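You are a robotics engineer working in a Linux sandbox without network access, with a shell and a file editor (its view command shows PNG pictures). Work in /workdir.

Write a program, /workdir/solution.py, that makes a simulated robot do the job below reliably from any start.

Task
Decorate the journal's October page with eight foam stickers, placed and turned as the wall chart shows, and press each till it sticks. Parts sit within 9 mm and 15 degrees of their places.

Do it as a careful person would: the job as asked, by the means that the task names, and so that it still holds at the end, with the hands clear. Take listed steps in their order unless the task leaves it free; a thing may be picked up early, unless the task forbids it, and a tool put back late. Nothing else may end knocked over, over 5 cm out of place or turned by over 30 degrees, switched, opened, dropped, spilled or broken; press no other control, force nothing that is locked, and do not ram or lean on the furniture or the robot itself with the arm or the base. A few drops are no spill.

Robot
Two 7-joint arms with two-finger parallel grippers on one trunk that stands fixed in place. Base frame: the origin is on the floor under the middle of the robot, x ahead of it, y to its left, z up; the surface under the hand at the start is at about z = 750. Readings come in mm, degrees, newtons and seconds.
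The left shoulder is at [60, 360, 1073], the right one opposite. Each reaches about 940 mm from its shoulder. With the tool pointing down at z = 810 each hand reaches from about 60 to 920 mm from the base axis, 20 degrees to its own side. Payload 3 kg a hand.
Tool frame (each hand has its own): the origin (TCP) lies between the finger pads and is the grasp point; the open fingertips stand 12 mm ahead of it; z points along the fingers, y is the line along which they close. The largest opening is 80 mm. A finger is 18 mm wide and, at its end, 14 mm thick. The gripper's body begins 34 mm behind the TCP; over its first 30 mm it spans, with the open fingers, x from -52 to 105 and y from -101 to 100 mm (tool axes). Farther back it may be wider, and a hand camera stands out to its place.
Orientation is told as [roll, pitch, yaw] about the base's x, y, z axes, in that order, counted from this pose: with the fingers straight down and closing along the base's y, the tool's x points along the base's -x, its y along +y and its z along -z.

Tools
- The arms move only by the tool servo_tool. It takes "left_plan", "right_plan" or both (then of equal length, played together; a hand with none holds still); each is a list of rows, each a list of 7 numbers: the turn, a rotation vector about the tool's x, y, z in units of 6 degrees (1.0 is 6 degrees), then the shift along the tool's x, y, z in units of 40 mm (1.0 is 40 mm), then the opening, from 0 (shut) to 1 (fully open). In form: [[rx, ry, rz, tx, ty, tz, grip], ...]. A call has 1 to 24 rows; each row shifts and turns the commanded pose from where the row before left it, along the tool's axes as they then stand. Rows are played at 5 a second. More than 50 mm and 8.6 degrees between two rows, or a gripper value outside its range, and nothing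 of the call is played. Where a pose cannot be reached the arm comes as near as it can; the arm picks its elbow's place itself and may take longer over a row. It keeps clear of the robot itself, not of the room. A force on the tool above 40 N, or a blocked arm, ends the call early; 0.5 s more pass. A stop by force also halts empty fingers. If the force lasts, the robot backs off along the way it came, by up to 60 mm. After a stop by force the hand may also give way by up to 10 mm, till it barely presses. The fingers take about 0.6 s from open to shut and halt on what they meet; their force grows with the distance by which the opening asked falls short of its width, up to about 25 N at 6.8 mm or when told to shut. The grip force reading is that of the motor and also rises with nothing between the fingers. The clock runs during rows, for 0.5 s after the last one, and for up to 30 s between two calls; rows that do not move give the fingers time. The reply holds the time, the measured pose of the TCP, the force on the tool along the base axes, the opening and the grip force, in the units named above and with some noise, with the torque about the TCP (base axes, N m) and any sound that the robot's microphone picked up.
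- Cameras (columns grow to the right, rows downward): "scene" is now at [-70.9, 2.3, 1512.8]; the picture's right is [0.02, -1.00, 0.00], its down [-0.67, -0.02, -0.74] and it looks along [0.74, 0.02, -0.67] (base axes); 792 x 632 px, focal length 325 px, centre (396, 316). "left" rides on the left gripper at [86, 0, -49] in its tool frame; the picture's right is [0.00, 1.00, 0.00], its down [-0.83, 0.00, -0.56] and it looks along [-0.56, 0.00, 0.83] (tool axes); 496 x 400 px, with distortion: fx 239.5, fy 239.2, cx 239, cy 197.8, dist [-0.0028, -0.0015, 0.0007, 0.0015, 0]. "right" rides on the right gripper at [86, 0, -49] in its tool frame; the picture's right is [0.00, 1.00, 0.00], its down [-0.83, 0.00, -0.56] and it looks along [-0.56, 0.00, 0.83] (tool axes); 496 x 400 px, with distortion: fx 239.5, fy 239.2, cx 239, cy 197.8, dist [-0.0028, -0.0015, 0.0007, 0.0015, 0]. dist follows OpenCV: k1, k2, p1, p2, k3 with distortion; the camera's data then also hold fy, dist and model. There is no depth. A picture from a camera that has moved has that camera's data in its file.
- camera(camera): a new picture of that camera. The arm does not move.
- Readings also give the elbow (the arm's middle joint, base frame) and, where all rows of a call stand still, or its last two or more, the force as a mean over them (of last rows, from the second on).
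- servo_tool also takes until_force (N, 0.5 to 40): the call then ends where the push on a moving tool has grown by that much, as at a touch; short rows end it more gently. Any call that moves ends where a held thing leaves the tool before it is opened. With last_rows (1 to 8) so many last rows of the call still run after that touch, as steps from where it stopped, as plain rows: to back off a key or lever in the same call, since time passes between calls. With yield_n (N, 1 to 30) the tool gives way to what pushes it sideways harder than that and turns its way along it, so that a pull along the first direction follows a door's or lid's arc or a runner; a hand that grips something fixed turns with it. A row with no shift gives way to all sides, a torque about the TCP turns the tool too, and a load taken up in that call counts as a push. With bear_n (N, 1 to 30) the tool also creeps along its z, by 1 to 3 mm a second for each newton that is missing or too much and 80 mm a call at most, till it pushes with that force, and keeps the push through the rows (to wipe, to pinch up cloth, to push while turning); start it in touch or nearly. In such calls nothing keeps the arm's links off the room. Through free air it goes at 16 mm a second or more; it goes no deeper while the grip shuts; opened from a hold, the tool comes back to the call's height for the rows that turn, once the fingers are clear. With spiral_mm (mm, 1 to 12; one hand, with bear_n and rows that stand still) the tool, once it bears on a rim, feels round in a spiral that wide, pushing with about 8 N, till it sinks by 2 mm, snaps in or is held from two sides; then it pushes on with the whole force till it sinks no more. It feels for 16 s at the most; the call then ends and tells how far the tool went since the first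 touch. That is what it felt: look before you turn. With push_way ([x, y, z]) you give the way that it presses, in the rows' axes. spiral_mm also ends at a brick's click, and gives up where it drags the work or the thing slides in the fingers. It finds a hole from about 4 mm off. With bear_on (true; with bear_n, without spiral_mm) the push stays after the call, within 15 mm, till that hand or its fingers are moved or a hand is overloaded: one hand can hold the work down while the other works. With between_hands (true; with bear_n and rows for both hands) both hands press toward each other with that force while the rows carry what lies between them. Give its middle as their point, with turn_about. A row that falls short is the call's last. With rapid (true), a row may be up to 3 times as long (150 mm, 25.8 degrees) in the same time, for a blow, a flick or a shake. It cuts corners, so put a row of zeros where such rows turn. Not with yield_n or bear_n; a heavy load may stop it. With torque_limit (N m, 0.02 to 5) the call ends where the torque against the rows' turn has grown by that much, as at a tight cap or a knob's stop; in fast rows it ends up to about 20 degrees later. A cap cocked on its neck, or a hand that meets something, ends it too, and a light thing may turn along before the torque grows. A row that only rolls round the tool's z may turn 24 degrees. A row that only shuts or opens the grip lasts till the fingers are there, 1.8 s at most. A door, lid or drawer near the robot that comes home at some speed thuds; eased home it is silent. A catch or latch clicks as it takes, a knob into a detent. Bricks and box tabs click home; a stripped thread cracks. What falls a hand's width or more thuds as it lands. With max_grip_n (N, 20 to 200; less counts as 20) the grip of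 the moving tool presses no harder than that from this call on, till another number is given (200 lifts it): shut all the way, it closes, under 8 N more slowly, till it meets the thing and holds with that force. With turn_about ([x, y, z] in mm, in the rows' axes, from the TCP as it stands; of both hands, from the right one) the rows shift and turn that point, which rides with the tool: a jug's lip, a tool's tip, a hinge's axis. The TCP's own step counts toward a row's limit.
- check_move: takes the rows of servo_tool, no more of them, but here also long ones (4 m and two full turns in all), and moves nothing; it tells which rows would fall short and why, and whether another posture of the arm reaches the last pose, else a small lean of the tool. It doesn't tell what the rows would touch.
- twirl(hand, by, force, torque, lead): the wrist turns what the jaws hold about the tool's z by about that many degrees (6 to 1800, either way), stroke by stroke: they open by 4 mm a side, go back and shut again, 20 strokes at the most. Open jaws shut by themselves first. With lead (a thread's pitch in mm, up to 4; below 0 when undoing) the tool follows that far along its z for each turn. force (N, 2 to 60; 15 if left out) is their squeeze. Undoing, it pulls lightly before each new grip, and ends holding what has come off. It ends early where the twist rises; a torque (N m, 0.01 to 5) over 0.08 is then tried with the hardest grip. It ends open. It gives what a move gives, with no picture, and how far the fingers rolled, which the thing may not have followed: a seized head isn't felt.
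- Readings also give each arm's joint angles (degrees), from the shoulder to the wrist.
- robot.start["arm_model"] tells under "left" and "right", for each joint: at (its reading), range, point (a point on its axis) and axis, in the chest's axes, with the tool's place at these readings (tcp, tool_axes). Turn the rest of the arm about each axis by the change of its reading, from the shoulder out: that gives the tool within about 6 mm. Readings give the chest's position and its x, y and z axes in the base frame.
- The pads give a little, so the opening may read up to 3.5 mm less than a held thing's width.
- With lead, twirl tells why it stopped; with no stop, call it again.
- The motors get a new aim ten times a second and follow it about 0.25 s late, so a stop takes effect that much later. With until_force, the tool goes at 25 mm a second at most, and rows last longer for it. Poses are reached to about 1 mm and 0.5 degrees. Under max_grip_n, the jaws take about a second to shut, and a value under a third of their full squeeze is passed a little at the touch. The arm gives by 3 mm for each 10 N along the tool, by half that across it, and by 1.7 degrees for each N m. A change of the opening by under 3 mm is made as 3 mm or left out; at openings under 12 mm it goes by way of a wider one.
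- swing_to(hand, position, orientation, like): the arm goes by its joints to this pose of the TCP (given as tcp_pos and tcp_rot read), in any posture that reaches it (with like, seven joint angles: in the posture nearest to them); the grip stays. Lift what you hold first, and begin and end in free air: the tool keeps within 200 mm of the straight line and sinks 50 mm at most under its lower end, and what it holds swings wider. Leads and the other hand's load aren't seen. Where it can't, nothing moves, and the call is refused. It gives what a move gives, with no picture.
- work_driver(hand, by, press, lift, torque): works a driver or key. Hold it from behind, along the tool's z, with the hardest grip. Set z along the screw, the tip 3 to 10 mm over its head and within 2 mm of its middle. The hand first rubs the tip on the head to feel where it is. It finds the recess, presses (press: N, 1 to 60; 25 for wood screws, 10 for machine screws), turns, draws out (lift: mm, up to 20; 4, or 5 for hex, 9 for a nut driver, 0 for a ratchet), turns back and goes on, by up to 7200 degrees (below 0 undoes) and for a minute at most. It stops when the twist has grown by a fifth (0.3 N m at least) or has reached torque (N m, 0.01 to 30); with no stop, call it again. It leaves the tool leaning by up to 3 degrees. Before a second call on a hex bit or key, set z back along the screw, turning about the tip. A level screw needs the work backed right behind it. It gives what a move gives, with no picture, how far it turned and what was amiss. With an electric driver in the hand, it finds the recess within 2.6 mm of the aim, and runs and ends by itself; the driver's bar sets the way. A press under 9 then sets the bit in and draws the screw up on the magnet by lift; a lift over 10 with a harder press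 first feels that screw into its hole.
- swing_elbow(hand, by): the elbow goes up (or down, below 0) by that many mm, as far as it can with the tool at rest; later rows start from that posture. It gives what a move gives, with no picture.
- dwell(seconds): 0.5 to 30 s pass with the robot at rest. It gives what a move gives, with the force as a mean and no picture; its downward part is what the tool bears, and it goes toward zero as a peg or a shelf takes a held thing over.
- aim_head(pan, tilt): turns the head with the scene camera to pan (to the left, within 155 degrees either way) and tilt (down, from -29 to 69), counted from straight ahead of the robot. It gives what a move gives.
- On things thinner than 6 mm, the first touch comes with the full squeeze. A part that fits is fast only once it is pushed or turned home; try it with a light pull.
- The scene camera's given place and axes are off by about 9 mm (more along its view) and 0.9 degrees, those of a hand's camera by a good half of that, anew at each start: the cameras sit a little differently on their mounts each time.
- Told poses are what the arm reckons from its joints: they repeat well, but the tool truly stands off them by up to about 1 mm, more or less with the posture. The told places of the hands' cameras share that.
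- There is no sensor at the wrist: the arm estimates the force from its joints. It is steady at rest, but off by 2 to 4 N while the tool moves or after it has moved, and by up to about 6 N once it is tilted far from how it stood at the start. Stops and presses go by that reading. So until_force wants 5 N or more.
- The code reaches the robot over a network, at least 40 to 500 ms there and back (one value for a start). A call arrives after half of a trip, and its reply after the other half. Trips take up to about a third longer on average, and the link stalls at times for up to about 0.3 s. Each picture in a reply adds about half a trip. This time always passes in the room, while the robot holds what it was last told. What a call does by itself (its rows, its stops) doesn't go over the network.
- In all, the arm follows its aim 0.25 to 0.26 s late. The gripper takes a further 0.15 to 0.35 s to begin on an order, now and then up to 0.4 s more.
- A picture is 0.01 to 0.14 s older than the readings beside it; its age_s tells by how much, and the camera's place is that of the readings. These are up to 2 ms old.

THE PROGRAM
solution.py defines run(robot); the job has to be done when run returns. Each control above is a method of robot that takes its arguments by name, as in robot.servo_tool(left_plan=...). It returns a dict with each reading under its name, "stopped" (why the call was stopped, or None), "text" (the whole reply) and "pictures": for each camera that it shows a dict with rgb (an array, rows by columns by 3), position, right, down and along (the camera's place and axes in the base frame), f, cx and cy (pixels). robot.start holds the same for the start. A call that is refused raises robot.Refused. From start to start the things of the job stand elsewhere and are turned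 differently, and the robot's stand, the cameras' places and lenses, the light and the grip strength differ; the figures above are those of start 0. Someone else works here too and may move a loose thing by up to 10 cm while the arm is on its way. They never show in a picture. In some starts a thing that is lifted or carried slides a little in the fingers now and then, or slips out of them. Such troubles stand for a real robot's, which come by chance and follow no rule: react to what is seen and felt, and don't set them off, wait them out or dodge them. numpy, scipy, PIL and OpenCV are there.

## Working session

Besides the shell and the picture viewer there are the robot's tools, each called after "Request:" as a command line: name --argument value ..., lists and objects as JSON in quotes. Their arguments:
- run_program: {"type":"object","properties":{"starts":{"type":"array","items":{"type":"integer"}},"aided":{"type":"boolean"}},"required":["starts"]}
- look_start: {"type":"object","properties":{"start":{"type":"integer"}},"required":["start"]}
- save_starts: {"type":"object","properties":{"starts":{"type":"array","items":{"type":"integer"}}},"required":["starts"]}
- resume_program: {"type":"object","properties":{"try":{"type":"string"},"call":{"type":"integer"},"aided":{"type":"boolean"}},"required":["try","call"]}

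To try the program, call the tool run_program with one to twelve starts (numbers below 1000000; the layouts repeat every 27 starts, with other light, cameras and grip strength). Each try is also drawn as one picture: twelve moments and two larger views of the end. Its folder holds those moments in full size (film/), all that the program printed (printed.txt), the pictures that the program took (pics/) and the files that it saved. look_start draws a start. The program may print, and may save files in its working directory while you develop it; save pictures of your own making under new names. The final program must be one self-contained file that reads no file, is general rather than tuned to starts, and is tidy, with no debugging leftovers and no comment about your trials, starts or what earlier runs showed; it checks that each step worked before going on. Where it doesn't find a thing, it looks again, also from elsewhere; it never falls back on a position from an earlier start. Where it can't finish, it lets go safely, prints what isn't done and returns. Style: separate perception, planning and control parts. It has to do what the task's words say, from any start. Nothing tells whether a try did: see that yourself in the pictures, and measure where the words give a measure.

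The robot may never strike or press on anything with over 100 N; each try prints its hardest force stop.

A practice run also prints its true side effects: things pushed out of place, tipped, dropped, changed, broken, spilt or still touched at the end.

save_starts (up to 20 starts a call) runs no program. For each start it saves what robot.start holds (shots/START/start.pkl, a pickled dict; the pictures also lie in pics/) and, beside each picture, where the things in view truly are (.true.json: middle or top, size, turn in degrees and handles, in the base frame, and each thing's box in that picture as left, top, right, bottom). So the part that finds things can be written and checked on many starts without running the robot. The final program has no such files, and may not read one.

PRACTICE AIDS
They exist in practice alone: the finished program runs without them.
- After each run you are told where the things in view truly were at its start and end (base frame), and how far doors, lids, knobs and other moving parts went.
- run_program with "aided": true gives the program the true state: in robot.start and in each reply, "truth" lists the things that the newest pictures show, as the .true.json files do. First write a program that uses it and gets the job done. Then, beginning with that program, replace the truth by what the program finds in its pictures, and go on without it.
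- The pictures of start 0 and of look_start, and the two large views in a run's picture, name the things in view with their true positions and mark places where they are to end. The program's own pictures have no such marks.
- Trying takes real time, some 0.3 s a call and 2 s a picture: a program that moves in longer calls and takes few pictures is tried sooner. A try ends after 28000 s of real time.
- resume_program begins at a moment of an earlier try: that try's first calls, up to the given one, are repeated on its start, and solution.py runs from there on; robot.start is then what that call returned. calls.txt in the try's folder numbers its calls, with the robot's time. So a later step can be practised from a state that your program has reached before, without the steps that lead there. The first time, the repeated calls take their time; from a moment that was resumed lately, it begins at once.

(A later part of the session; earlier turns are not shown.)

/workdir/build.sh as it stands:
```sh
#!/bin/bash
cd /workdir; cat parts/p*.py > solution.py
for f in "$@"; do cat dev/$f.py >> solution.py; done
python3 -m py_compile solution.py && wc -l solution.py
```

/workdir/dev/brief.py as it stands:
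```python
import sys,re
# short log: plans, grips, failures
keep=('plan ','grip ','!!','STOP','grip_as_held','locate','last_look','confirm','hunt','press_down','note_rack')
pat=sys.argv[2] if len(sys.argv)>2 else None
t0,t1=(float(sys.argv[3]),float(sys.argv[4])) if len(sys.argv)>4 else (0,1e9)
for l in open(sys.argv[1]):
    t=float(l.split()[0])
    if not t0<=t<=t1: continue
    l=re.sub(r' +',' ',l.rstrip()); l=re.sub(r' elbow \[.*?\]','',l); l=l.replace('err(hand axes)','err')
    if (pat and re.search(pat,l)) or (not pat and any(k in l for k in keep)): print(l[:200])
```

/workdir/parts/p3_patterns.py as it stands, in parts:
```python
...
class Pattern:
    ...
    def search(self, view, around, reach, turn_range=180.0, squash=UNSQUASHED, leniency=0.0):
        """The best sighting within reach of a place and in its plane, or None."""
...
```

```bash
cd /workdir && grep -H " locate " runs/0[34]*/log.txt | grep -v lean | sed 's/ \+/ /g' | python3 -c "
import sys,re
seen=set()
for l in sys.stdin:
    m=re.search(r'runs/(\S+)/log.txt: ?(\S+) .*locate (.*?) -> \((\S+) (\S+) (\S+) \S+\).*(TRUE.*)',l)
    if m and float(m[6]) not in (754,761,764,782) and (m[1],m[3],m[6]) not in seen:
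        seen.add((m[1],m[3],m[6])); print(m[1],m[2],m[3],m[4],m[5],m[6],m[7][:60])
"; python3 dev/brief.py runs/049_start2013/log.txt 'confirm|locate ice cr|plan' 690 1260 | cut -c1-170 | head -60
```

```text
031_start2027 824.2 strawberry 518.1 79.3 766.2 TRUE (516.8 81.0 765.0 131.0) tilt 0 err(hand axes) [-1.9 -0
031_start2027 868.2 strawberry 522.5 78.0 765.8 TRUE (519.8 78.0 765.0 134.0) tilt 0 err(hand axes) [-2.2 1.
031_start2030 120.0 macaron 691.1 -119.0 785.5 TRUE (690.5 -119.0 786.0 0.0) tilt 0 err(hand axes) [ 0.1 -0
031_start2031 292.3 ice cream 483.1 245.8 758.7 TRUE (482.9 244.8 758.0 -13.0) tilt 9 err(hand axes) [-1. 0.
034_start2017 122.5 ice lolly 700.4 -118.3 786.1 TRUE (700.0 -116.6 786.0 5.0) tilt 0 err(hand axes) [-1.4 -1
035_start4007 540.4 strawberry 483.5 46.5 751.0 TRUE (483.2 45.7 754.0 14.0) tilt 0 err(hand axes) [ 0.9 -0.
042_start2012 521.6 donut 460.3 -1.4 759.0 TRUE (460.5 -2.4 758.0 153.0) tilt 0 err(hand axes) [-0.6 -0
042_start2012 610.4 donut 460.6 1.6 758.5 TRUE (460.6 1.1 758.0 -158.0) tilt 0 err(hand axes) [-0.3 -0
042_start2012 698.7 donut 460.9 2.0 759.7 TRUE (460.6 1.1 758.0 -160.0) tilt 0 err(hand axes) [-0.9 -0
042_start2012 835.0 cupcake 458.2 -0.3 763.5 TRUE (458.5 -1.4 762.0 -147.0) tilt 0 err(hand axes) [-0.6 -
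042_start2012 922.2 cupcake 458.2 -0.5 763.6 TRUE (458.5 -1.4 762.0 -147.0) tilt 0 err(hand axes) [-0.4 -
042_start2012 1009.6 cupcake 457.3 -0.9 763.2 TRUE (457.5 -1.6 762.0 -154.0) tilt 0 err(hand axes) [-0.3 -
042_start2012 1100.2 cheesecake 461.2 3.9 767.4 TRUE (461.5 3.5 766.0 -86.0) tilt 0 err(hand axes) [-0.1 -0.
042_start2012 1195.0 cheesecake 460.2 -1.7 767.8 TRUE (460.5 -2.5 766.0 93.0) tilt 0 err(hand axes) [-0.3 -0.
042_start2012 1281.3 cheesecake 459.5 -1.6 768.0 TRUE (459.5 -2.5 766.0 92.0) tilt 0 err(hand axes) [-0.6 -0.
045_start2012 373.6 cheesecake 511.9 268.0 757.7 TRUE back [353.0, -141.0, 752.0] yaw 112.0 tilt 180
046_start2020 1197.0 chocolate cake 723.3 -98.9 768.7 TRUE (723.6 -100.2 768.0 2.0) tilt 16 err(hand axes) [-0.9 1
046_start2020 1316.4 chocolate cake 723.6 -99.9 770.0 TRUE (723.6 -100.2 768.0 1.0) tilt 15 err(hand axes) [0.3 0.
048_start4033 1215.2 macaron 910.2 -170.7 760.8 TRUE back [593.0, 607.0, 1001.0] yaw -173.0 tilt 87
049_start2013 971.4 ice cream 481.4 271.2 758.3 TRUE (480.6 270.0 757.0 -42.0) tilt 10 err(hand axes) [-1.4 
049_start2013 1513.6 chocolate cake 684.7 -152.7 757.5 TRUE back [686.0, -150.0, 752.0] yaw -170.0 tilt 180
049_start4033 572.5 macaron 824.2 25.3 786.7 TRUE (821.6 23.9 786.0 1.0) tilt 0 err(hand axes) [-3. 0.1] 
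 693.0 c358 confirm tint (497.4 259.9 761.0 -22.2) -> [(496.7 261.1 761.0 -23.7) [View View]]
 693.0 c358 locate ice cream -> (496.7 261.1 761.0 -23.7) off [184.38 23.92] TRUE (498.4 261.2 760.0 -23.0) tilt 15 err [-1.2 -1. ] -1
 693.0 c358 plan [1.00 [[1.00 left <x-3.0 y-1.8 yaw276 t0 d0.0 o47.4 w47.4 c0.3>] None]]
 754.6 c390 confirm tint (494.8 262.8 754.0 -27.2) -> [(494.1 262.9 754.0 -28.2) [View View]]
 754.6 c390 locate ice cream -> (494.1 262.9 754.0 -28.2) off [186.99 28.25] TRUE (494.4 263.0 759.0 -26.0) tilt 13 err [ 0.2 -0.2] -2
 754.6 c390 plan [82.24 [[82.24 left <x-2.6 y1.5 yaw270 t-8 d0.0 o48.2 w48.0 c3.8>] None]]
 763.1 c395 locate ice cream -> (494.7 262.8 754.0 -27.5) off [186.12 27.62] TRUE (494.4 263.0 759.0 -26.0) tilt 13 err [0. 0.4] -2
 763.1 c395 plan [79.84 [[79.84 left <x0.6 y-5.6 yaw60 t0 d0.0 o49.3 w49.3 c0.9>] None]]
 808.9 c421 confirm tint (496.3 263.4 761.0 -25.6) -> [(496.2 263.8 761.0 -26.2) [View View]]
 808.9 c421 locate ice cream -> (496.2 263.8 761.0 -26.2) off [186.15 26.46] TRUE (494.4 263.0 759.0 -26.0) tilt 13 err [ 1.9 -0.4] -0
 808.9 c421 plan [2.02 [[2.02 left <x-2.9 y-3.3 yaw276 t8 d0.0 o47.4 w47.4 c2.0>] None]]
 864.8 c451 confirm tint (492.1 264.5 754.0 -29.7) -> [(492.0 265.3 759.3 -29.2 lean -1 -11) [View View]]
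 864.8 c451 locate ice cream -> (492.0 265.3 761.0 -29.2) off [188.83 29.35] TRUE (491.5 264.8 758.0 -29.0) tilt 12 err [-0.7 0.3] -0
 864.8 c451 plan [2.62 [[2.62 left <x1.4 y-4.3 yaw60 t8 d0.0 o49.3 w49.3 c2.6>] None]]
 916.0 c478 confirm tint (485.4 269.5 761.0 -40.4) -> [(484.9 269.8 761.0 -41.0) [View View]]
 916.0 c478 locate ice cream -> (484.9 269.8 761.0 -41.0) off [197.11 41.19] TRUE (483.6 269.1 757.0 -41.0) tilt 10 err [ 1.5 -0.1] -0
 916.0 c478 plan [3.70 [[3.70 left <x-3.2 y-0.4 yaw276 t-8 d0.0 o47.4 w47.4 c3.7>] None]]
 971.4 c508 confirm tint (481.0 270.6 754.0 -42.6) -> [(481.4 271.2 758.3 -42.1 lean 1 -11) [View View]]
 971.4 c508 locate ice cream -> (481.4 271.2 758.3 -42.1) off [200.59 42.22] TRUE (480.6 270.0 757.0 -42.0) tilt 10 err [-1.4 0.3] -0
 971.4 c508 plan [5.70 [[5.70 left <x0.1 y-6.6 yaw60 t14 d0.0 o49.4 w49.3 c5.7>] None]]
1039.3 c538 locate ice cream -> (681.7 268.9 761.0 3.2) off [3.65 2.93] TRUE (679.5 267.5 761.0 3.0) tilt 0 err [ 2.4 -1.2] 0
1048.7 c542 plan [0.32 [[0.32 right <x1.1 y-1.1 yaw108 t-8 d5.0 o34.2 w31.1 c-0.7>] None]]
1104.2 c568 confirm relief (495.6 230.4 754.0 10.2) -> [None []]
1109.7 c574 confirm relief (496.0 230.3 761.0 10.4) -> [None [View View]]
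1120.8 c583 confirm tint (495.5 231.8 754.0 -16.9) -> [None [View View]]
1127.0 c589 confirm tint (497.1 229.4 761.0 -16.4) -> [None [View View]]
1133.8 c595 confirm relief (514.4 170.7 761.0 99.5 lean -18 16) -> [None [View View]]
1136.7 c598 confirm relief (471.3 107.1 754.0 83.4 lean 13 8) -> [None []]
1148.4 c604 confirm tint (715.0 88.6 782.0 15.2) -> [None []]
1151.2 c607 confirm tint (723.6 90.4 764.0 18.4) -> [None []]
1155.8 c610 confirm relief (722.8 93.6 754.0 17.9) -> [None []]
1158.7 c613 confirm relief (719.6 92.7 761.0 18.8 lean -6 4) -> [None []]
1168.2 c619 confirm relief (673.3 71.1 764.0 -44.4) -> [None []]
1174.9 c622 confirm relief (673.5 77.0 754.0 -45.7) -> [None []]
1188.2 c628 confirm tint (815.4 -12.1 815.6 -82.7 lean -6 60) -> [None []]
1195.1 c634 confirm tint (718.8 -96.1 844.3 -120.9 lean -9 43) -> [None [View View]]
1201.9 c637 confirm relief (744.3 -170.2 689.1 123.1 lean -29 -53) -> [None []]
1205.6 c640 confirm relief (776.0 -18.5 789.9 -58.8 lean 5 45) -> [None []]
1220.5 c650 confirm tint (494.2 230.9 754.0 -27.0 lean 1 -24) -> [None [View View]]
1227.2 c656 confirm tint (497.1 230.7 761.0 -26.8 lean 2 -27) -> [None [View View]]
```

```bash
cd /workdir && ls dev && cp -r parts dev/parts_052 && ./build.sh && python3 dev/lint.py; wc -l solution.py; diff -r dev/parts_038 parts | head -700
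```

```text
base.py
brief.py
conf4.pkl
crop.py
debug.py
e1.py
e10.py
e11.py
e12.py
e13.py
e14.py
e15.py
e16.py
e17.py
e18.py
e19.py
e2.py
e20.py
e21.py
e22.py
e23.py
e24.py
e25.py
e26.py
e27.py
e3.py
e4.py
e5.py
e6.py
e7.py
e8.py
e9.py
ed.py
errlog.py
errs.py
farpicks.py
fin.py
flips.py
flips2.py
geo.py
grips.py
knock.py
leanstats.py
lib.py
lint.py
lost.py
mkconf.py
mont.py
outl.pkl
parts_024
parts_025
parts_027
parts_028
parts_029
parts_030
parts_032
parts_034
parts_038
parts_045
parts_047
parts_048
picks.py
pickstats.py
picof.py
pics_between.py
presslog.py
railfail.py
scores.npy
set.pkl
slips.py
slipwhere.py
solution_039.py
sqstat.py
sum.sh
t_4026.py
t_4029.py
t_alt.py
t_back.py
t_back2.py
t_c1.py
t_cal.py
t_cal2.py
t_cal3.py
t_cal4.py
t_cal5.py
t_cal6.py
t_cal7.py
t_cal8.py
t_chart.py
t_chart0.py
t_close.py
t_conf.py
t_conf2.py
t_conf3.py
t_conf4.py
t_conf5.py
t_desk.py
t_draw.py
t_far.py
t_fit.py
t_gq.py
t_gripdraw.py
t_hand.py
t_hover.py
t_l14.py
t_l14b.py
t_last.py
t_layer.py
t_lean.py
t_lean2.py
t_lolly.py
t_lolly2.py
t_low.py
t_low2.py
t_match.py
t_match2.py
t_out.py
t_outl2.py
t_outl3.py
t_outl4.py
t_outl5.py
t_pads.py
t_pens.py
t_plan.py
t_plan2.py
t_plan3.py
t_prof.py
t_route.py
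t_score.py
t_set.py
t_shape.py
t_stereo.py
t_straw.py
t_stroke.py
t_tall.py
track.py
2375 solution.py
long: []
once: []
undefined: set()
2375 solution.py
diff -r dev/parts_038/p0_head.py parts/p0_head.py
5a6
> A sticker that gets lost is looked for; if it lies face down, it is turned from hand to hand.
11a13
> from contextlib import suppress
42a45
> PAD_HEIGHT = 22.0
diff -r dev/parts_038/p1_geometry.py parts/p1_geometry.py
75,78d74
<     def face_height(self, points):
<         normal = self.tipping[:, 2]
<         return self.z - (points - self.xy) @ normal[:2] / normal[2]
< 
diff -r dev/parts_038/p3_patterns.py parts/p3_patterns.py
9a10
> UNSQUASHED = np.zeros(2)
16a18,21
> def clearest(*sightings):
>     return max(filter(None, sightings), key=lambda seen: seen.score, default=None)
> 
> 
28a34
>         self.clear_score = (self.sure_score + 1.0) / 2    # under it, glare may skew a match
45c51
<     def search(self, view, around, reach, turn_range=180.0, squash=1.0, leniency=0.0):
---
>     def search(self, view, around, reach, turn_range=180.0, squash=UNSQUASHED, leniency=0.0):
71,72c77
<         fits = [self.refine([view], place, free, squash) for _, place in peaks[:3]]
<         best = max(fits, key=lambda fit: fit.score)
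---
>         best = clearest(*(self.refine([view], place, free, squash) for _, place in peaks[:3]))
92,93c97
<             return max((self.refine(views, place, free) for place in starts),
<                        key=lambda seen: seen.score)
---
>             return clearest(*(self.refine(views, place, free) for place in starts))
110,111c114,115
<     def spread_out(self, place, view, squash):
<         """The pattern's points at a place, narrowed along the viewing hand's closing axis."""
---
>     def spread_out(self, place, squash):
>         """The pattern's points at a place, narrowed along a vector by the share that it is long."""
113,114c117
<         closing = view.axes[:2, 1]
<         return place.on_face(points + np.outer(points @ closing, closing) * (squash - 1.0))[None]
---
>         return place.on_face(points - np.outer(points @ unit(squash), squash))[None]
116c119
<     def refine(self, views, place, free, squash=1.0):
---
>     def refine(self, views, place, free, squash=UNSQUASHED):
118,119c121
<         shown = [view.sample(view.free, self.spread_out(place, view, squash))[0] > 0.99
<                  for view in views]
---
>         shown = [view.sample(view.free, self.spread_out(place, squash))[0] > 0.99 for view in views]
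126c128
<                 getattr(view, self.layer), self.spread_out(Place(*guess), view, squash))[0][part])
---
>                 getattr(view, self.layer), self.spread_out(Place(*guess), squash))[0][part])
diff -r dev/parts_038/p5_desk.py parts/p5_desk.py
157a158,164
>     def lanes(self):
>         """Rows of places along the channels between the rails, clear of what lies flat there."""
>         middles, z = (self.rails[1:] + self.rails[:-1]) / 2, RACK_FLOOR_Z + 3 * THICKNESS - RAIL_Z
>         return [[self.place.carrying(Place(middle + aside, y, z, 0.0))
>                  for y in np.linspace(*self.ends, 15)]
>                 for middle, aside in product(middles, (-3.5, 3.5))]
> 
diff -r dev/parts_038/p6_planning.py parts/p6_planning.py
10c10,13
< PARKED_JOINTS = [-22.0, 5.0, 0.0, 120.0, 0.0, 55.0, -22.0]
---
> MEETING = {"left": np.array([460.0, 0.0, 1110.0, -135.0, 0.0]),    # here the fingers can cross
>            "right": np.array([460.0, 0.0, 1110.0, 135.0, 0.0])}
> PARKED_JOINTS = [-22.0, 5.0, 0.0, 120.0, 0.0, 55.0, -22.0]    # postures with room in all joints
> MEETING_JOINTS = [27.0, -3.0, 14.0, 116.0, 0.0, 67.0, -93.0]
118c121
<     cost[reached] += np.where(gap > 2, (np.maximum(18 - gap, 0) / 8) ** 3, np.inf)
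---
>     cost[reached] += np.where(gap > 0.5, (np.maximum(18 - gap, 0) / 8) ** 3, np.inf)
238,240c241,242
< TOPPLING_TILT = 80.0
< TOPPLING_Z = TABLE_Z + 56.0       # as low as the gripper's body then allows
< STROKE = 175.0                    # the way of a hand that lets a sticker topple
---
> TABLE_COST = 8.0     # of laying a sticker down off the page
> HANDING_DEPTH = 5.0  # of the fingertips that take a sticker from the other hand
371c373
<     """Only on a rail can the fingers reach under a sticker, which gives the surer hold."""
---
>     """Only on a rail can the fingers reach under a sticker; else its ends may duck under them."""
373c375,376
<         cost = (grips.depth == 0) * (3.0 + (grips.tilt / 9.0) ** 2)
---
>         overhang = np.maximum(grips.width - 20.0, 0.0)
>         cost = (grips.depth == 0) * (3.0 + (grips.tilt / 9.0) ** 2 + (overhang / 4.5) ** 2)
394c397,398
<     pads = place.outward(np.c_[grips.x, grips.y]) + (ahead.T * tip_span(grips.tilt, 2.5).mean(0)).T
---
>     pads = turned(np.c_[grips.x, grips.y], place.turn)
>     pads += ahead * tip_span(grips.tilt, 2.5).mean(0)[:, None]
396c400
<     edges = np.array([place.face_height(pads + half), place.face_height(pads - half)])
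---
>     edges = place.on_face(np.array([pads + half, pads - half]))[..., 2]
400c404,405
<     return np.where(hold > 1.5, cost + (place.offset_from(level)[0] / 5.0) ** 2, np.inf)
---
>     on_pads = (hold > 1.5) & (hold < PAD_HEIGHT - 2.0)
>     return np.where(on_pads, cost + (place.offset_from(level)[0] / 5.0) ** 2, np.inf)
418,427c423,445
< def toppling_costs(hand, grips, place):
<     """A sticker doesn't get upright in a hand that took it with its camera raised."""
<     twist = twist_of(hand, contact_poses(hand, grips, place))
<     return np.where(grips.tilt <= 0, (twist / 100.0) ** 4, np.inf)
< 
< 
< def upright_over(poses):
<     """Where the hand is tilted before a stroke, and raised again after it."""
<     return raised(poses, 60.0) * [1, 1, 1, 1, 0]
< 
---
> def offering_pose(hand, grip):
>     """The pose in which an upturned hand holds a sticker out, level, to the other."""
>     return MEETING[hand] + [0.0, 0.0, 0.0, 0.0, grip.tilt - 180.0]
> 
> 
> def offered(pose, grip):
>     """In an upturned hand that took a sticker by its back: the face's place, and the fingertips."""
>     frame = hand_place(raised(pose, tip_depth(grip.tilt)))
>     middle = turned([grip.x, grip.y], -grip.yaw) * [1, -1]
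>     ahead = -np.linspace(*tip_span(grip.tilt, THICKNESS + HANDING_DEPTH), 7)
>     aside = (grip.width - SQUASH) / 2 + np.linspace(0.0, 24.0, 7)
>     fingertips = frame.outward(grid(ahead, np.r_[aside, -aside]).reshape(-1, 2))
>     return frame.carrying(Place(*middle, 0.0, 180.0 + grip.yaw)), at_height(fingertips, frame.z)
> 
> 
> def receiving_costs(hand, grips, place, fingertips):
>     """The costs of gripping a sticker between the other hand's fingertips."""
>     fits = (grips.tilt == 0) & (grips.depth == HANDING_DEPTH)
>     poses = raised(contact_poses(hand, grips[fits], place), -HANDING_DEPTH)
>     cost = np.full(len(grips), np.inf)
>     cost[fits] = (finger_costs(grips[fits], poses, fingertips, PICK_PLAY)
>                   + reach_costs(hand, poses) + ((poses[:, 3] - MEETING[hand][3]) / 90.0) ** 2)
>     return cost
429,430d446
< def plan_stroke(hand, start, spots, taken, obstacles):
<     """The ends of a backward stroke with nearly level fingers over one of some spots.
432,450c448,485
<     It runs across the arm's plane, which keeps the wrist off the table; and beside the things
<     that have taken places there, but not so far from them that the table might end.
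<     """
<     strokes, costs, things = [], [], cKDTree(taken)
<     for spot, aside in product(spots, (-120, -105, -90, -75, -60, 60, 75, 90, 105, 120)):
<         yaw = bearing(spot - SHOULDER[hand][:2]) + aside
<         middle = within_twist(hand, np.r_[spot, TOPPLING_Z, yaw, TOPPLING_TILT])
<         poses = middle + np.outer(np.linspace(-0.5, 0.5, 5), np.r_[STROKE * heading(yaw), 0, 0, 0])
<         room, wrist = things.query(poses[1:, :2])[0], posture(hand, poses)[0][-1]
<         excesses = [70.0 - room.min(), room.max() - 170.0, 200.0 - wrist[0],
<                     np.linalg.norm(wrist - SHOULDER[hand]) - MOST_STRETCH + 80.0,
<                     np.abs(twist_of(hand, poses)).max() - 110.0, abs(abs(aside) - 90.0) / 3]
<         strokes.append(poses[[0, -1]])
<         costs.append(pose_costs(hand, np.r_[poses, upright_over(poses)], obstacles).max()
<                      + np.sum((np.maximum(excesses, 0) / 15) ** 2)
<                      + np.linalg.norm(poses[0, :2] - start[:2]) / 200)
<     if not np.isfinite(min(costs)):
<         raise Failure("there is no room to turn it over")
<     return strokes[np.argmin(costs)]
---
> @lru_cache(maxsize=None)
> def handing_costs(sticker):
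>     """For each grip on a sticker's back, the cost of the best that the other hand can add."""
>     def least(grip):
>         offer = offered(offering_pose("left", grip), grip)
>         return np.min(on_face.cost + receiving_costs("right", on_face, *offer))
> 
>     on_face = grip_contacts(sticker.face)
>     return np.array([np.inf if grip.depth or abs(grip.tilt) > 25 else least(grip)
>                      for grip in grip_contacts(sticker.back)])
> 
> 
> def plan_sweep(lane, around):
>     """A hand, and its poses on the longest stretch of a lane that its shut fingers can follow."""
>     contacts = np.rec.array([(0, 0, yaw, tilt, 0, 0, 0, 0)
>                              for yaw, tilt in product((90, 270, 0, 180), TILTS)], CONTACT)
>     stretches = [(None, [])]
>     for hand in HANDS:
>         clear = np.array([picking_costs(hand, contacts, place, around) < 10.0 for place in lane])
>         for contact, along in zip(contacts, clear.T):
>             stretches += [(hand, [contact_poses(hand, contact, place) for place in lane[part]])
>                           for part, in ndimage.find_objects(ndimage.label(along)[0])]
>     return max(stretches, key=lambda stretch: len(stretch[1]))
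> 
> 
> def plan_nudge(sticker, place, grounds, around):
>     """The same for a push that gets a leaning sticker off its prop; None if there is no room."""
>     rim = place.on_face(turned(sticker.outline, place.turn))
>     downhill = bearing(np.array([place.lean_y, -place.lean_x]))
>     for turn, z in product(downhill + np.array([0, 40, -40, 80, -80]), sorted(grounds)):
>         if rim[:, 2].max() > z + 3.5:
>             rear = np.min((rim[rim[:, 2] > z, :2] - place.xy) @ heading(turn))
>             lane = [Place(*(place.xy + along * heading(turn)), z + THICKNESS + 1.0, turn)
>                     for along in rear + np.arange(-20.0, 6.0, 5.0)]
>             hand, poses = plan_sweep(lane, around)
>             if len(poses) == len(lane):
>                 return hand, poses
>     return None
465c500
< def plan_transfer(grips, at_source, at_end, rests, around, relay_cost):
---
> def plan_transfer(grips, at_source, at_end, rests, around, direct_cost, relay_cost):
482,483c517,518
<     total, best = direct.cost, (direct, None)
<     least = relay_cost + sum(min(map(np.min, costs.values())) for costs in (firsts, seconds))
---
>     total, best = direct.cost + direct_cost, (direct, None)
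>     least = sum(min(map(np.min, costs.values())) for costs in (firsts, seconds))
485c520,521
<         if total <= least + 0.3:
---
>         detour = relay_cost + TABLE_COST * (rest.z < PAGE_Z)
>         if total <= least + detour + 0.3:
488c524
<         cost = relay_cost + first.cost + leg(seconds, picking_costs, rest, 30).cost
---
>         cost = detour + first.cost + leg(seconds, picking_costs, rest, 30).cost
diff -r dev/parts_038/p7_control.py parts/p7_control.py
11,12c11
< STROKE_PACE = 36.0
< LEAST_GRIP_STEP = 3.2
---
> LEAST_GRIP_STEP = 3.4
13a13
> MOST_WINDING = 100.0
38a39
>         tilt = self.pose[4] + wrapped(tilt - self.pose[4])
41c42
<         self.joints, self.elbow = np.array(reading("joint angles")), np.array(reading("elbow"))
---
>         self.joints = np.array(reading("joint angles"))
90,111c91,99
<     def wound_up(self):
<         """Whether the upper arm has rolled over, which leaves its joints little room."""
<         return abs(self.joints[2]) > 100.0
< 
<     def swing_home(self):
<         """From near the parked pose, go to it in the posture that leaves the joints most room."""
<         try:
<             self.note(self.robot.swing_to(
<                 hand=self.hand, position=PARKED[self.hand][:3].tolist(),
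<                 orientation=[0.0, 0.0, 0.0], like=PARKED_JOINTS))
<         except self.robot.Refused as refusal:
<             raise OutOfReach(f"the {self.hand} arm refused to swing: {refusal}") from refusal
< 
<     def raise_elbow(self):
<         """Bring the elbow above the shoulder, so that the forearm comes down steeply."""
<         if self.elbow[2] < SHOULDER[self.hand][2] + 100.0:
<             try:
<                 self.note(self.robot.swing_elbow(hand=self.hand, by=300.0))
<             except self.robot.Refused as refusal:
<                 raise OutOfReach(f"the {self.hand} elbow refused to rise: {refusal}") from refusal
<         if self.elbow[2] < SHOULDER[self.hand][2]:
<             raise OutOfReach(f"the {self.hand} elbow stays low")
---
>     def winding(self):
>         """How far the upper arm has rolled, which takes room from its joints."""
>         return abs(self.joints[2])
> 
>     def unwind(self, pose, joints):
>         """If it can, swing to an upright pose close by, in the posture nearest to some joints."""
>         with suppress(self.robot.Refused):
>             self.note(self.robot.swing_to(hand=self.hand, position=pose[:3].tolist(),
>                                           orientation=[0.0, 0.0, float(pose[3])], like=joints))
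135c123
<         """On thin foam the fingers overshoot and come back, maybe several times: wait that out."""
---
>         """Set the opening; returns the squeeze once the fingers have stopped overshooting."""
< truncated lines 422-463 >
...       if max(place.z - 16.0, TABLE_Z) <= z < place.z - 1.0]
---
>                 if max(place.z - PAD_HEIGHT, TABLE_Z) <= z < place.z - 1.0]
113,117d114
<     def table_spots(self):
<         """Points of the table before the journal."""
<         ahead = -PAGE_SIZE[0] / 2 - np.array([75.0, 110.0, 145.0])
<         return self.page.outward(grid(ahead, np.arange(-240.0, 121.0, 40.0)).reshape(-1, 2))
< 
119,129c116,134
<         """Free places on the page where a sticker can be laid to be gripped anew."""
<         spots = grid(np.arange(-80.0, 81.0, 8.0), np.arange(-44.0, 45.0, 8.0)).reshape(-1, 2)
<         taken = np.r_[self.page.inward(self.raised_things(sticker)), lettering.points[::20]]
<         room = cKDTree(taken).query(spots)[0] - np.linalg.norm(sticker.outline, axis=1).max()
<         room = np.minimum(room, 8.0) - 0.01 * np.linalg.norm(spots - [-50, -20], axis=1)
<         chosen = []
<         for spot in spots[np.argsort(-room)[:np.sum(room > -2.0)]]:
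<             if all(np.linalg.norm(spot - other) > 35 for other in chosen):
<                 chosen.append(spot)
<         return [self.page.carrying(Place(*spot, THICKNESS, turn))
<                 for spot in chosen[:4] for turn in (0, 30, -30, 60, -60, 90, -90, 135, -135, 180)]
---
>         """Free places to lay a sticker on and grip it anew: on the page, then on the table."""
>         things = self.page.inward(self.raised_things(sticker))
>         taken = cKDTree(np.r_[things, lettering.points[::20]])
> 
>         def free_spots(xs, ys, liked):
>             spots, chosen = grid(xs, ys).reshape(-1, 2), []
>             room = taken.query(spots)[0] - np.linalg.norm(sticker.outline, axis=1).max()
>             merit = np.minimum(room, 8.0) - 0.01 * np.linalg.norm(spots - liked, axis=1)
>             for spot in spots[np.argsort(-merit)[:np.sum(merit > -2.0)]]:
>                 if all(np.linalg.norm(spot - other) > 35 for other in chosen):
>                     chosen.append(spot)
>             return chosen
> 
>         on_page = free_spots(np.arange(-80.0, 81.0, 8.0), np.arange(-44.0, 45.0, 8.0), (-50, -20))
>         on_table = free_spots([-180.0, -220.0], np.arange(-240.0, 1.0, 60.0), (-180, -180))
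>         spots = [*at_height(on_page[:4], THICKNESS).reshape(-1, 3),
>                  *at_height(on_table[:2], TABLE_Z + THICKNESS - PAGE_Z).reshape(-1, 3)]
>         return [self.page.carrying(Place(*spot, turn))
>                 for spot in spots for turn in (0, 30, -30, 60, -60, 90, -90, 135, -135, 180)]
136c141
<     return [point for point in points if 380 < point[0] < 950 and abs(point[1]) < 500]
---
>     return [point for point in points if 270 < point[0] < 950 and abs(point[1]) < 500]
148c153
<         self.moves, self.vain_hunts = Counter(), Counter()
---
>         self.moves, self.nudges, self.vain_hunts = Counter(), Counter(), Counter()
160c165
<         if self.working != hand or arm.wound_up:
---
>         if self.working != hand or arm.winding > MOST_WINDING:
181,182c186,187
<         if arm.wound_up or np.linalg.norm(arm.pose - PARKED[arm.hand]) > 5.0:
<             arm.swing_home()
---
>         if arm.winding > 30.0 or np.linalg.norm(arm.pose - PARKED[arm.hand]) > 5.0:
>             arm.unwind(PARKED[arm.hand], PARKED_JOINTS)
345c350
<         seen = None
---
>         expected, pattern, seen = desk.places[sticker], sticker.pattern, None
347c352,355
<             seen = sticker.pattern.search(view, desk.places[sticker], 10, 30)
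---
>             seen = pattern.search(view, expected, 10, 30)
>         if seen and seen.score < pattern.clear_score:
>             view = self.overview(expected.xy, expected.z, 170.0)
>             seen = clearest(seen, view and pattern.search(view, expected, 10, 30))
373,375c381,384
<         likely = [*self.ways.get(sticker, []), last, desk.rack.place.xy, desk.page.xy]
<         visited = []
<         for point in chain(likely, places_to_look(last)):
---
>         way, visited = [*self.ways.get(sticker, []), last], []
>         if self.vain_hunts[sticker] >= 2 and any(desk.rack.covers(point, 20.0) for point in way):
>             self.sweep_rack(sticker)
>         for point in chain(way, [desk.rack.place.xy, desk.page.xy], places_to_look(last)):
395c404
<                         sticker.up = side
---
>                         sticker.up, self.vain_hunts[sticker] = side, 0
416c425
<         if not seen:    # a lamp may glare on it from just there
---
>         if not seen or seen.score < sticker.pattern.clear_score:
418c427
<             seen = sticker.pattern.search(arm.look(), expected, 12, 30)
---
>             seen = clearest(seen, sticker.pattern.search(arm.look(), expected, 12, 30))
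434c443,448
<     def plan_move(self, sticker, most_cost):
---
>     def grips_on(self, side):
>         grips = grip_contacts(side).copy()
>         grips.cost += self.penalties[side]
>         return grips
> 
>     def plan_move(self, sticker, grips, at_source, most_cost):
436,441c450,452
<         desk, grips = self.desk, grip_contacts(sticker.up).copy()
<         source, around = desk.places[sticker], desk.around(sticker)
<         grips.span += 0.1 * source.lean
<         grips.cost += self.penalties[sticker.up]
<         at_source = {hand: self.with_change_of_arm(hand, self.taking_costs(hand, sticker, grips))
<                      .min(0) for hand in HANDS}
---
>         desk, around = self.desk, self.desk.around(sticker)
>         goal = desk.page.carrying(sticker.goal)
>         at_end = {hand: laying_costs(hand, grips, goal, around) for hand in HANDS}
443,448c454,455
<             at_end = {hand: toppling_costs(hand, grips, source) for hand in HANDS}
<         elif desk.goal_is_free(sticker):
<             goal = desk.page.carrying(sticker.goal)
<             at_end = {hand: laying_costs(hand, grips, goal, around) for hand in HANDS}
<         else:
<             raise Impasse("another sticker lies in its place")
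---
>             at_end = {giver: handing_costs(sticker) + min(at_end[taker].min(), 2 * RELAY_COST)
>                       for giver, taker in (HANDS, HANDS[::-1])}
450,451c457,459
<         relay_cost = RELAY_COST * (1 + self.moves[sticker] / 3)
<         cost, move = plan_transfer(grips, at_source, at_end, rests, around, relay_cost)
---
>         cost, move = plan_transfer(grips, at_source, at_end, rests, around,
>                                    ASKEW_COST if desk.places[sticker].lean else 0.0,
>                                    RELAY_COST * (1 + self.moves[sticker] / 3))
463,466c471,484
<         """Move a sticker a step on: to its goal, onto its back, or to where that can be done."""
<         desk = self.desk
<         (_, hand, grip), rest = self.plan_move(sticker, most_cost)
<         end_on_page = rest.relative_to(desk.page) if rest else sticker.goal
---
>         """Move a sticker to its goal, face up, or to a place from which that can be done."""
>         desk, grips = self.desk, self.grips_on(sticker.up)
>         if not desk.goal_is_free(sticker):
>             raise Impasse("another sticker lies in its place")
>         grips.span += 0.1 * desk.places[sticker].lean
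>         at_source = {hand: self.with_change_of_arm(hand, self.taking_costs(hand, sticker, grips))
>                      .min(0) for hand in HANDS}
>         least_cost = min(np.min(grips.cost + costs) for costs in at_source.values())
>         if desk.places[sticker].lean and least_cost > AWKWARD_COST:
>             if np.isfinite(most_cost):
>                 raise Impasse("it leans where the fingers can't take it well")
>             if self.nudge(sticker):
>                 return
>         (_, hand, grip), rest = self.plan_move(sticker, grips, at_source, most_cost)
482,484c500,501
<                 self.topple(arm, sticker, grip)
<             else:
<                 self.lay(arm, sticker, grip, end_on_page)
---
>                 arm, grip, rest = self.hand_over(arm, sticker, grip)
>             self.lay(arm, sticker, grip, rest.relative_to(desk.page) if rest else sticker.goal)
493c510
<             pose = within_twist(hand, np.array([*rest.xy, PAGE_Z + TIP_REACH, rest.turn, 0.0]))
---
>             pose = within_twist(hand, raised(np.r_[rest[:4], 0.0], TIP_REACH - THICKNESS))
500a518,544
>     def sweep(self, hand, poses):
>         """Lower the shut fingertips at the first of a row of poses, and draw them to the last."""
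>         arm = self.travel(hand, hover_over(hand, poses[0], self.desk.obstacles))
>         arm.set_opening(0.0)
>         if not arm.feel_down(raised(poses[0], arm.touch_height), 28.0):
>             arm.shift((poses[-1] - poses[0])[:3], 5.0, until_force=8.0)
>         self.let_go()
> 
>     def sweep_rack(self, sticker):
>         """Sweep the channels between the rails: a sticker on edge shows once it is toppled."""
>         for lane in self.desk.rack.lanes():
>             hand, poses = plan_sweep(lane, self.desk.around(sticker))
>             if len(poses) > 1:
>                 self.sweep(hand, poses)
> 
>     def nudge(self, sticker):
>         """Push a leaning sticker so that it may come to lie flat; returns if there was room."""
>         desk, place = self.desk, self.desk.places[sticker]
>         push = self.nudges[sticker] < MOST_NUDGES and plan_nudge(
>             sticker, place, desk.grounds(place.xy, 30.0), desk.around(sticker))
>         if push:
>             self.nudges[sticker] += 1
>             self.lost.add(sticker)
>             self.pressed.clear()
>             self.sweep(*push)
>         return bool(push)
> 
537,538c581,582
<         squash = np.clip(arm.opening / grip.width, 0.7, 1.0)
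<         seen = grip.tilt > -15 and sticker.pattern.search(arm.look(), expected, 10, 36, squash)
---
>         seen = grip.tilt > -15 and sticker.pattern.search(
>             arm.look(), expected, 10, 36, arm.squash(grip))
545,550c589,604
<     def topple(self, arm, sticker, grip):
<         """Let go of a held sticker upright and moving, so that it trips over onto its back."""
<         desk = self.desk
<         start, end = plan_stroke(arm.hand, arm.pose, desk.table_spots(),
<                                  desk.around(sticker).clutter[:, :2], desk.obstacles)
<         self.carry(arm, upright_over(start))
---
>     def hand_over(self, giver, sticker, given):
>         """Turn a held sticker over by upturning the hand, and take it with the other hand.
> 
>         Returns the other arm with its grip, and the resting place if its move ends at one.
>         """
>         taker = next(arm for arm in self.arms.values() if arm is not giver)
>         meeting, offer = MEETING[giver.hand], offering_pose(giver.hand, given)
>         aside = meeting + [0.0, 0.55 * PARKED[giver.hand][1], 0.0, 0.0, 0.0]
>         turning = subdivided([meeting, offer, aside], 20.0, 15.0)
>         if clearances(giver.hand, turning, self.desk.obstacles).min() < 10.0:
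>             raise Failure("there is no room to turn it over")
>         self.carry(giver, meeting)
>         if giver.winding > 60.0:
>             giver.unwind(meeting, MEETING_JOINTS)
>         above = raised(MEETING[taker.hand], 90.0)
>         way_in = [PARKED[taker.hand], np.r_[PARKED[taker.hand][:2], above[2], 0.0, 0.0]]
552,558c606,643
<             arm.follow([raised(start, 60.0)])
<             arm.raise_elbow()
<             arm.follow([start], pace=20.0)
<             arm.let_go_moving(end, grip.span + 25.0)
<         finally:
<             arm.follow([raised(arm.pose, 30.0), upright_over(arm.pose)])
<         desk.places[sticker] = Place(*(0.6 * start + 0.4 * end)[:2], TABLE_Z + THICKNESS, 0.0)
---
>             giver.follow([offer])
>             taker.follow([*way_in, above])
>             grip, rest = self.receive(taker, giver, sticker, given)
>         except Failure:
>             taker.set_opening(FULL_OPENING)
>             taker.follow([raised(taker.pose, above[2] - taker.pose[2]), *way_in[::-1]])
>             giver.follow([meeting, raised(meeting, CARRY_Z - meeting[2])])
>             raise
>         taker.trail = [taker.pose]
>         giver.follow([aside])
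>         self.park()
>         self.working = taker.hand
>         return taker, grip, rest
> 
>     def receive(self, taker, giver, sticker, given):
>         """Grip a sticker that the other hand holds out; returns the grip and the resting place."""
>         if not giver.holding:
>             raise Failure("it slipped out of the fingers")
>         sticker.up, grips = sticker.face, self.grips_on(sticker.face)
>         place, fingertips = offered(giver.pose, given)
>         taker.follow([np.r_[place.xy, place.z + TIP_REACH + HOVER, MEETING[taker.hand][3:]]])
>         seen = sticker.pattern.search(taker.look(), place, 12, 36, giver.squash(given))
>         place = seen.place if seen else place
>         at_source = {giver.hand: np.full(len(grips), np.inf),
>                      taker.hand: receiving_costs(taker.hand, grips, place, fingertips)}
>         (_, _, grip), rest = self.plan_move(sticker, grips, at_source, np.inf)
>         taker.set_opening(grip.span + 2 * PICK_PLAY)
>         pose = raised(contact_poses(taker.hand, grip, place), -grip.depth)
>         taker.feel_down(pose, 14.0)
>         if taker.pose[2] > pose[2] + grip.depth:
>             raise Failure("a finger came down on something")
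>         if not taker.grip(grip.width, SQUASH, 1.5 * FOAM_SQUEEZE[1]):    # firmer between four pads
>             raise Failure("the other hand didn't get hold of it")
>         giver.set_opening(given.span + 2 * PICK_PLAY)
>         taker.follow([raised(taker.pose, 50.0)], pace=8.0)
>         if not taker.holding:
>             raise Failure("it slipped out of the fingers")
>         return grip, rest
574,577c659
<             spots = at_height(desk.table_spots(), TABLE_Z + THICKNESS)
<             ends = [end, *desk.resting_places(sticker, self.lettering),
<                     *(Place(*spot, planned.turn) for spot in spots)]
<             end = next((end for end in ends
---
>             end = next((end for end in (end, *desk.resting_places(sticker, self.lettering))
649c731
<         """Press a placed sticker; after a press that didn't work, look for it and press anew."""
---
>         """Press a sticker if it lies right; after a press that didn't work, look and press anew."""
663c745,747
<         for sticker in [sticker for sticker in self.stickers if sticker in self.placed]:
---
>         for sticker in self.stickers:
>             if sticker not in self.placed | self.pressed:
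>                 continue
666a751,752
>                     self.placed.discard(sticker)
>                 if not self.lies_at_goal(sticker, TOLERANCE):
679c765
<                 if sticker in self.placed - self.pressed:
---
>                 if sticker not in self.pressed | self.lost:
682c768
<             if len(self.pressed) == len(self.stickers):
---
>             if len(self.placed & self.pressed) == len(self.stickers):
```

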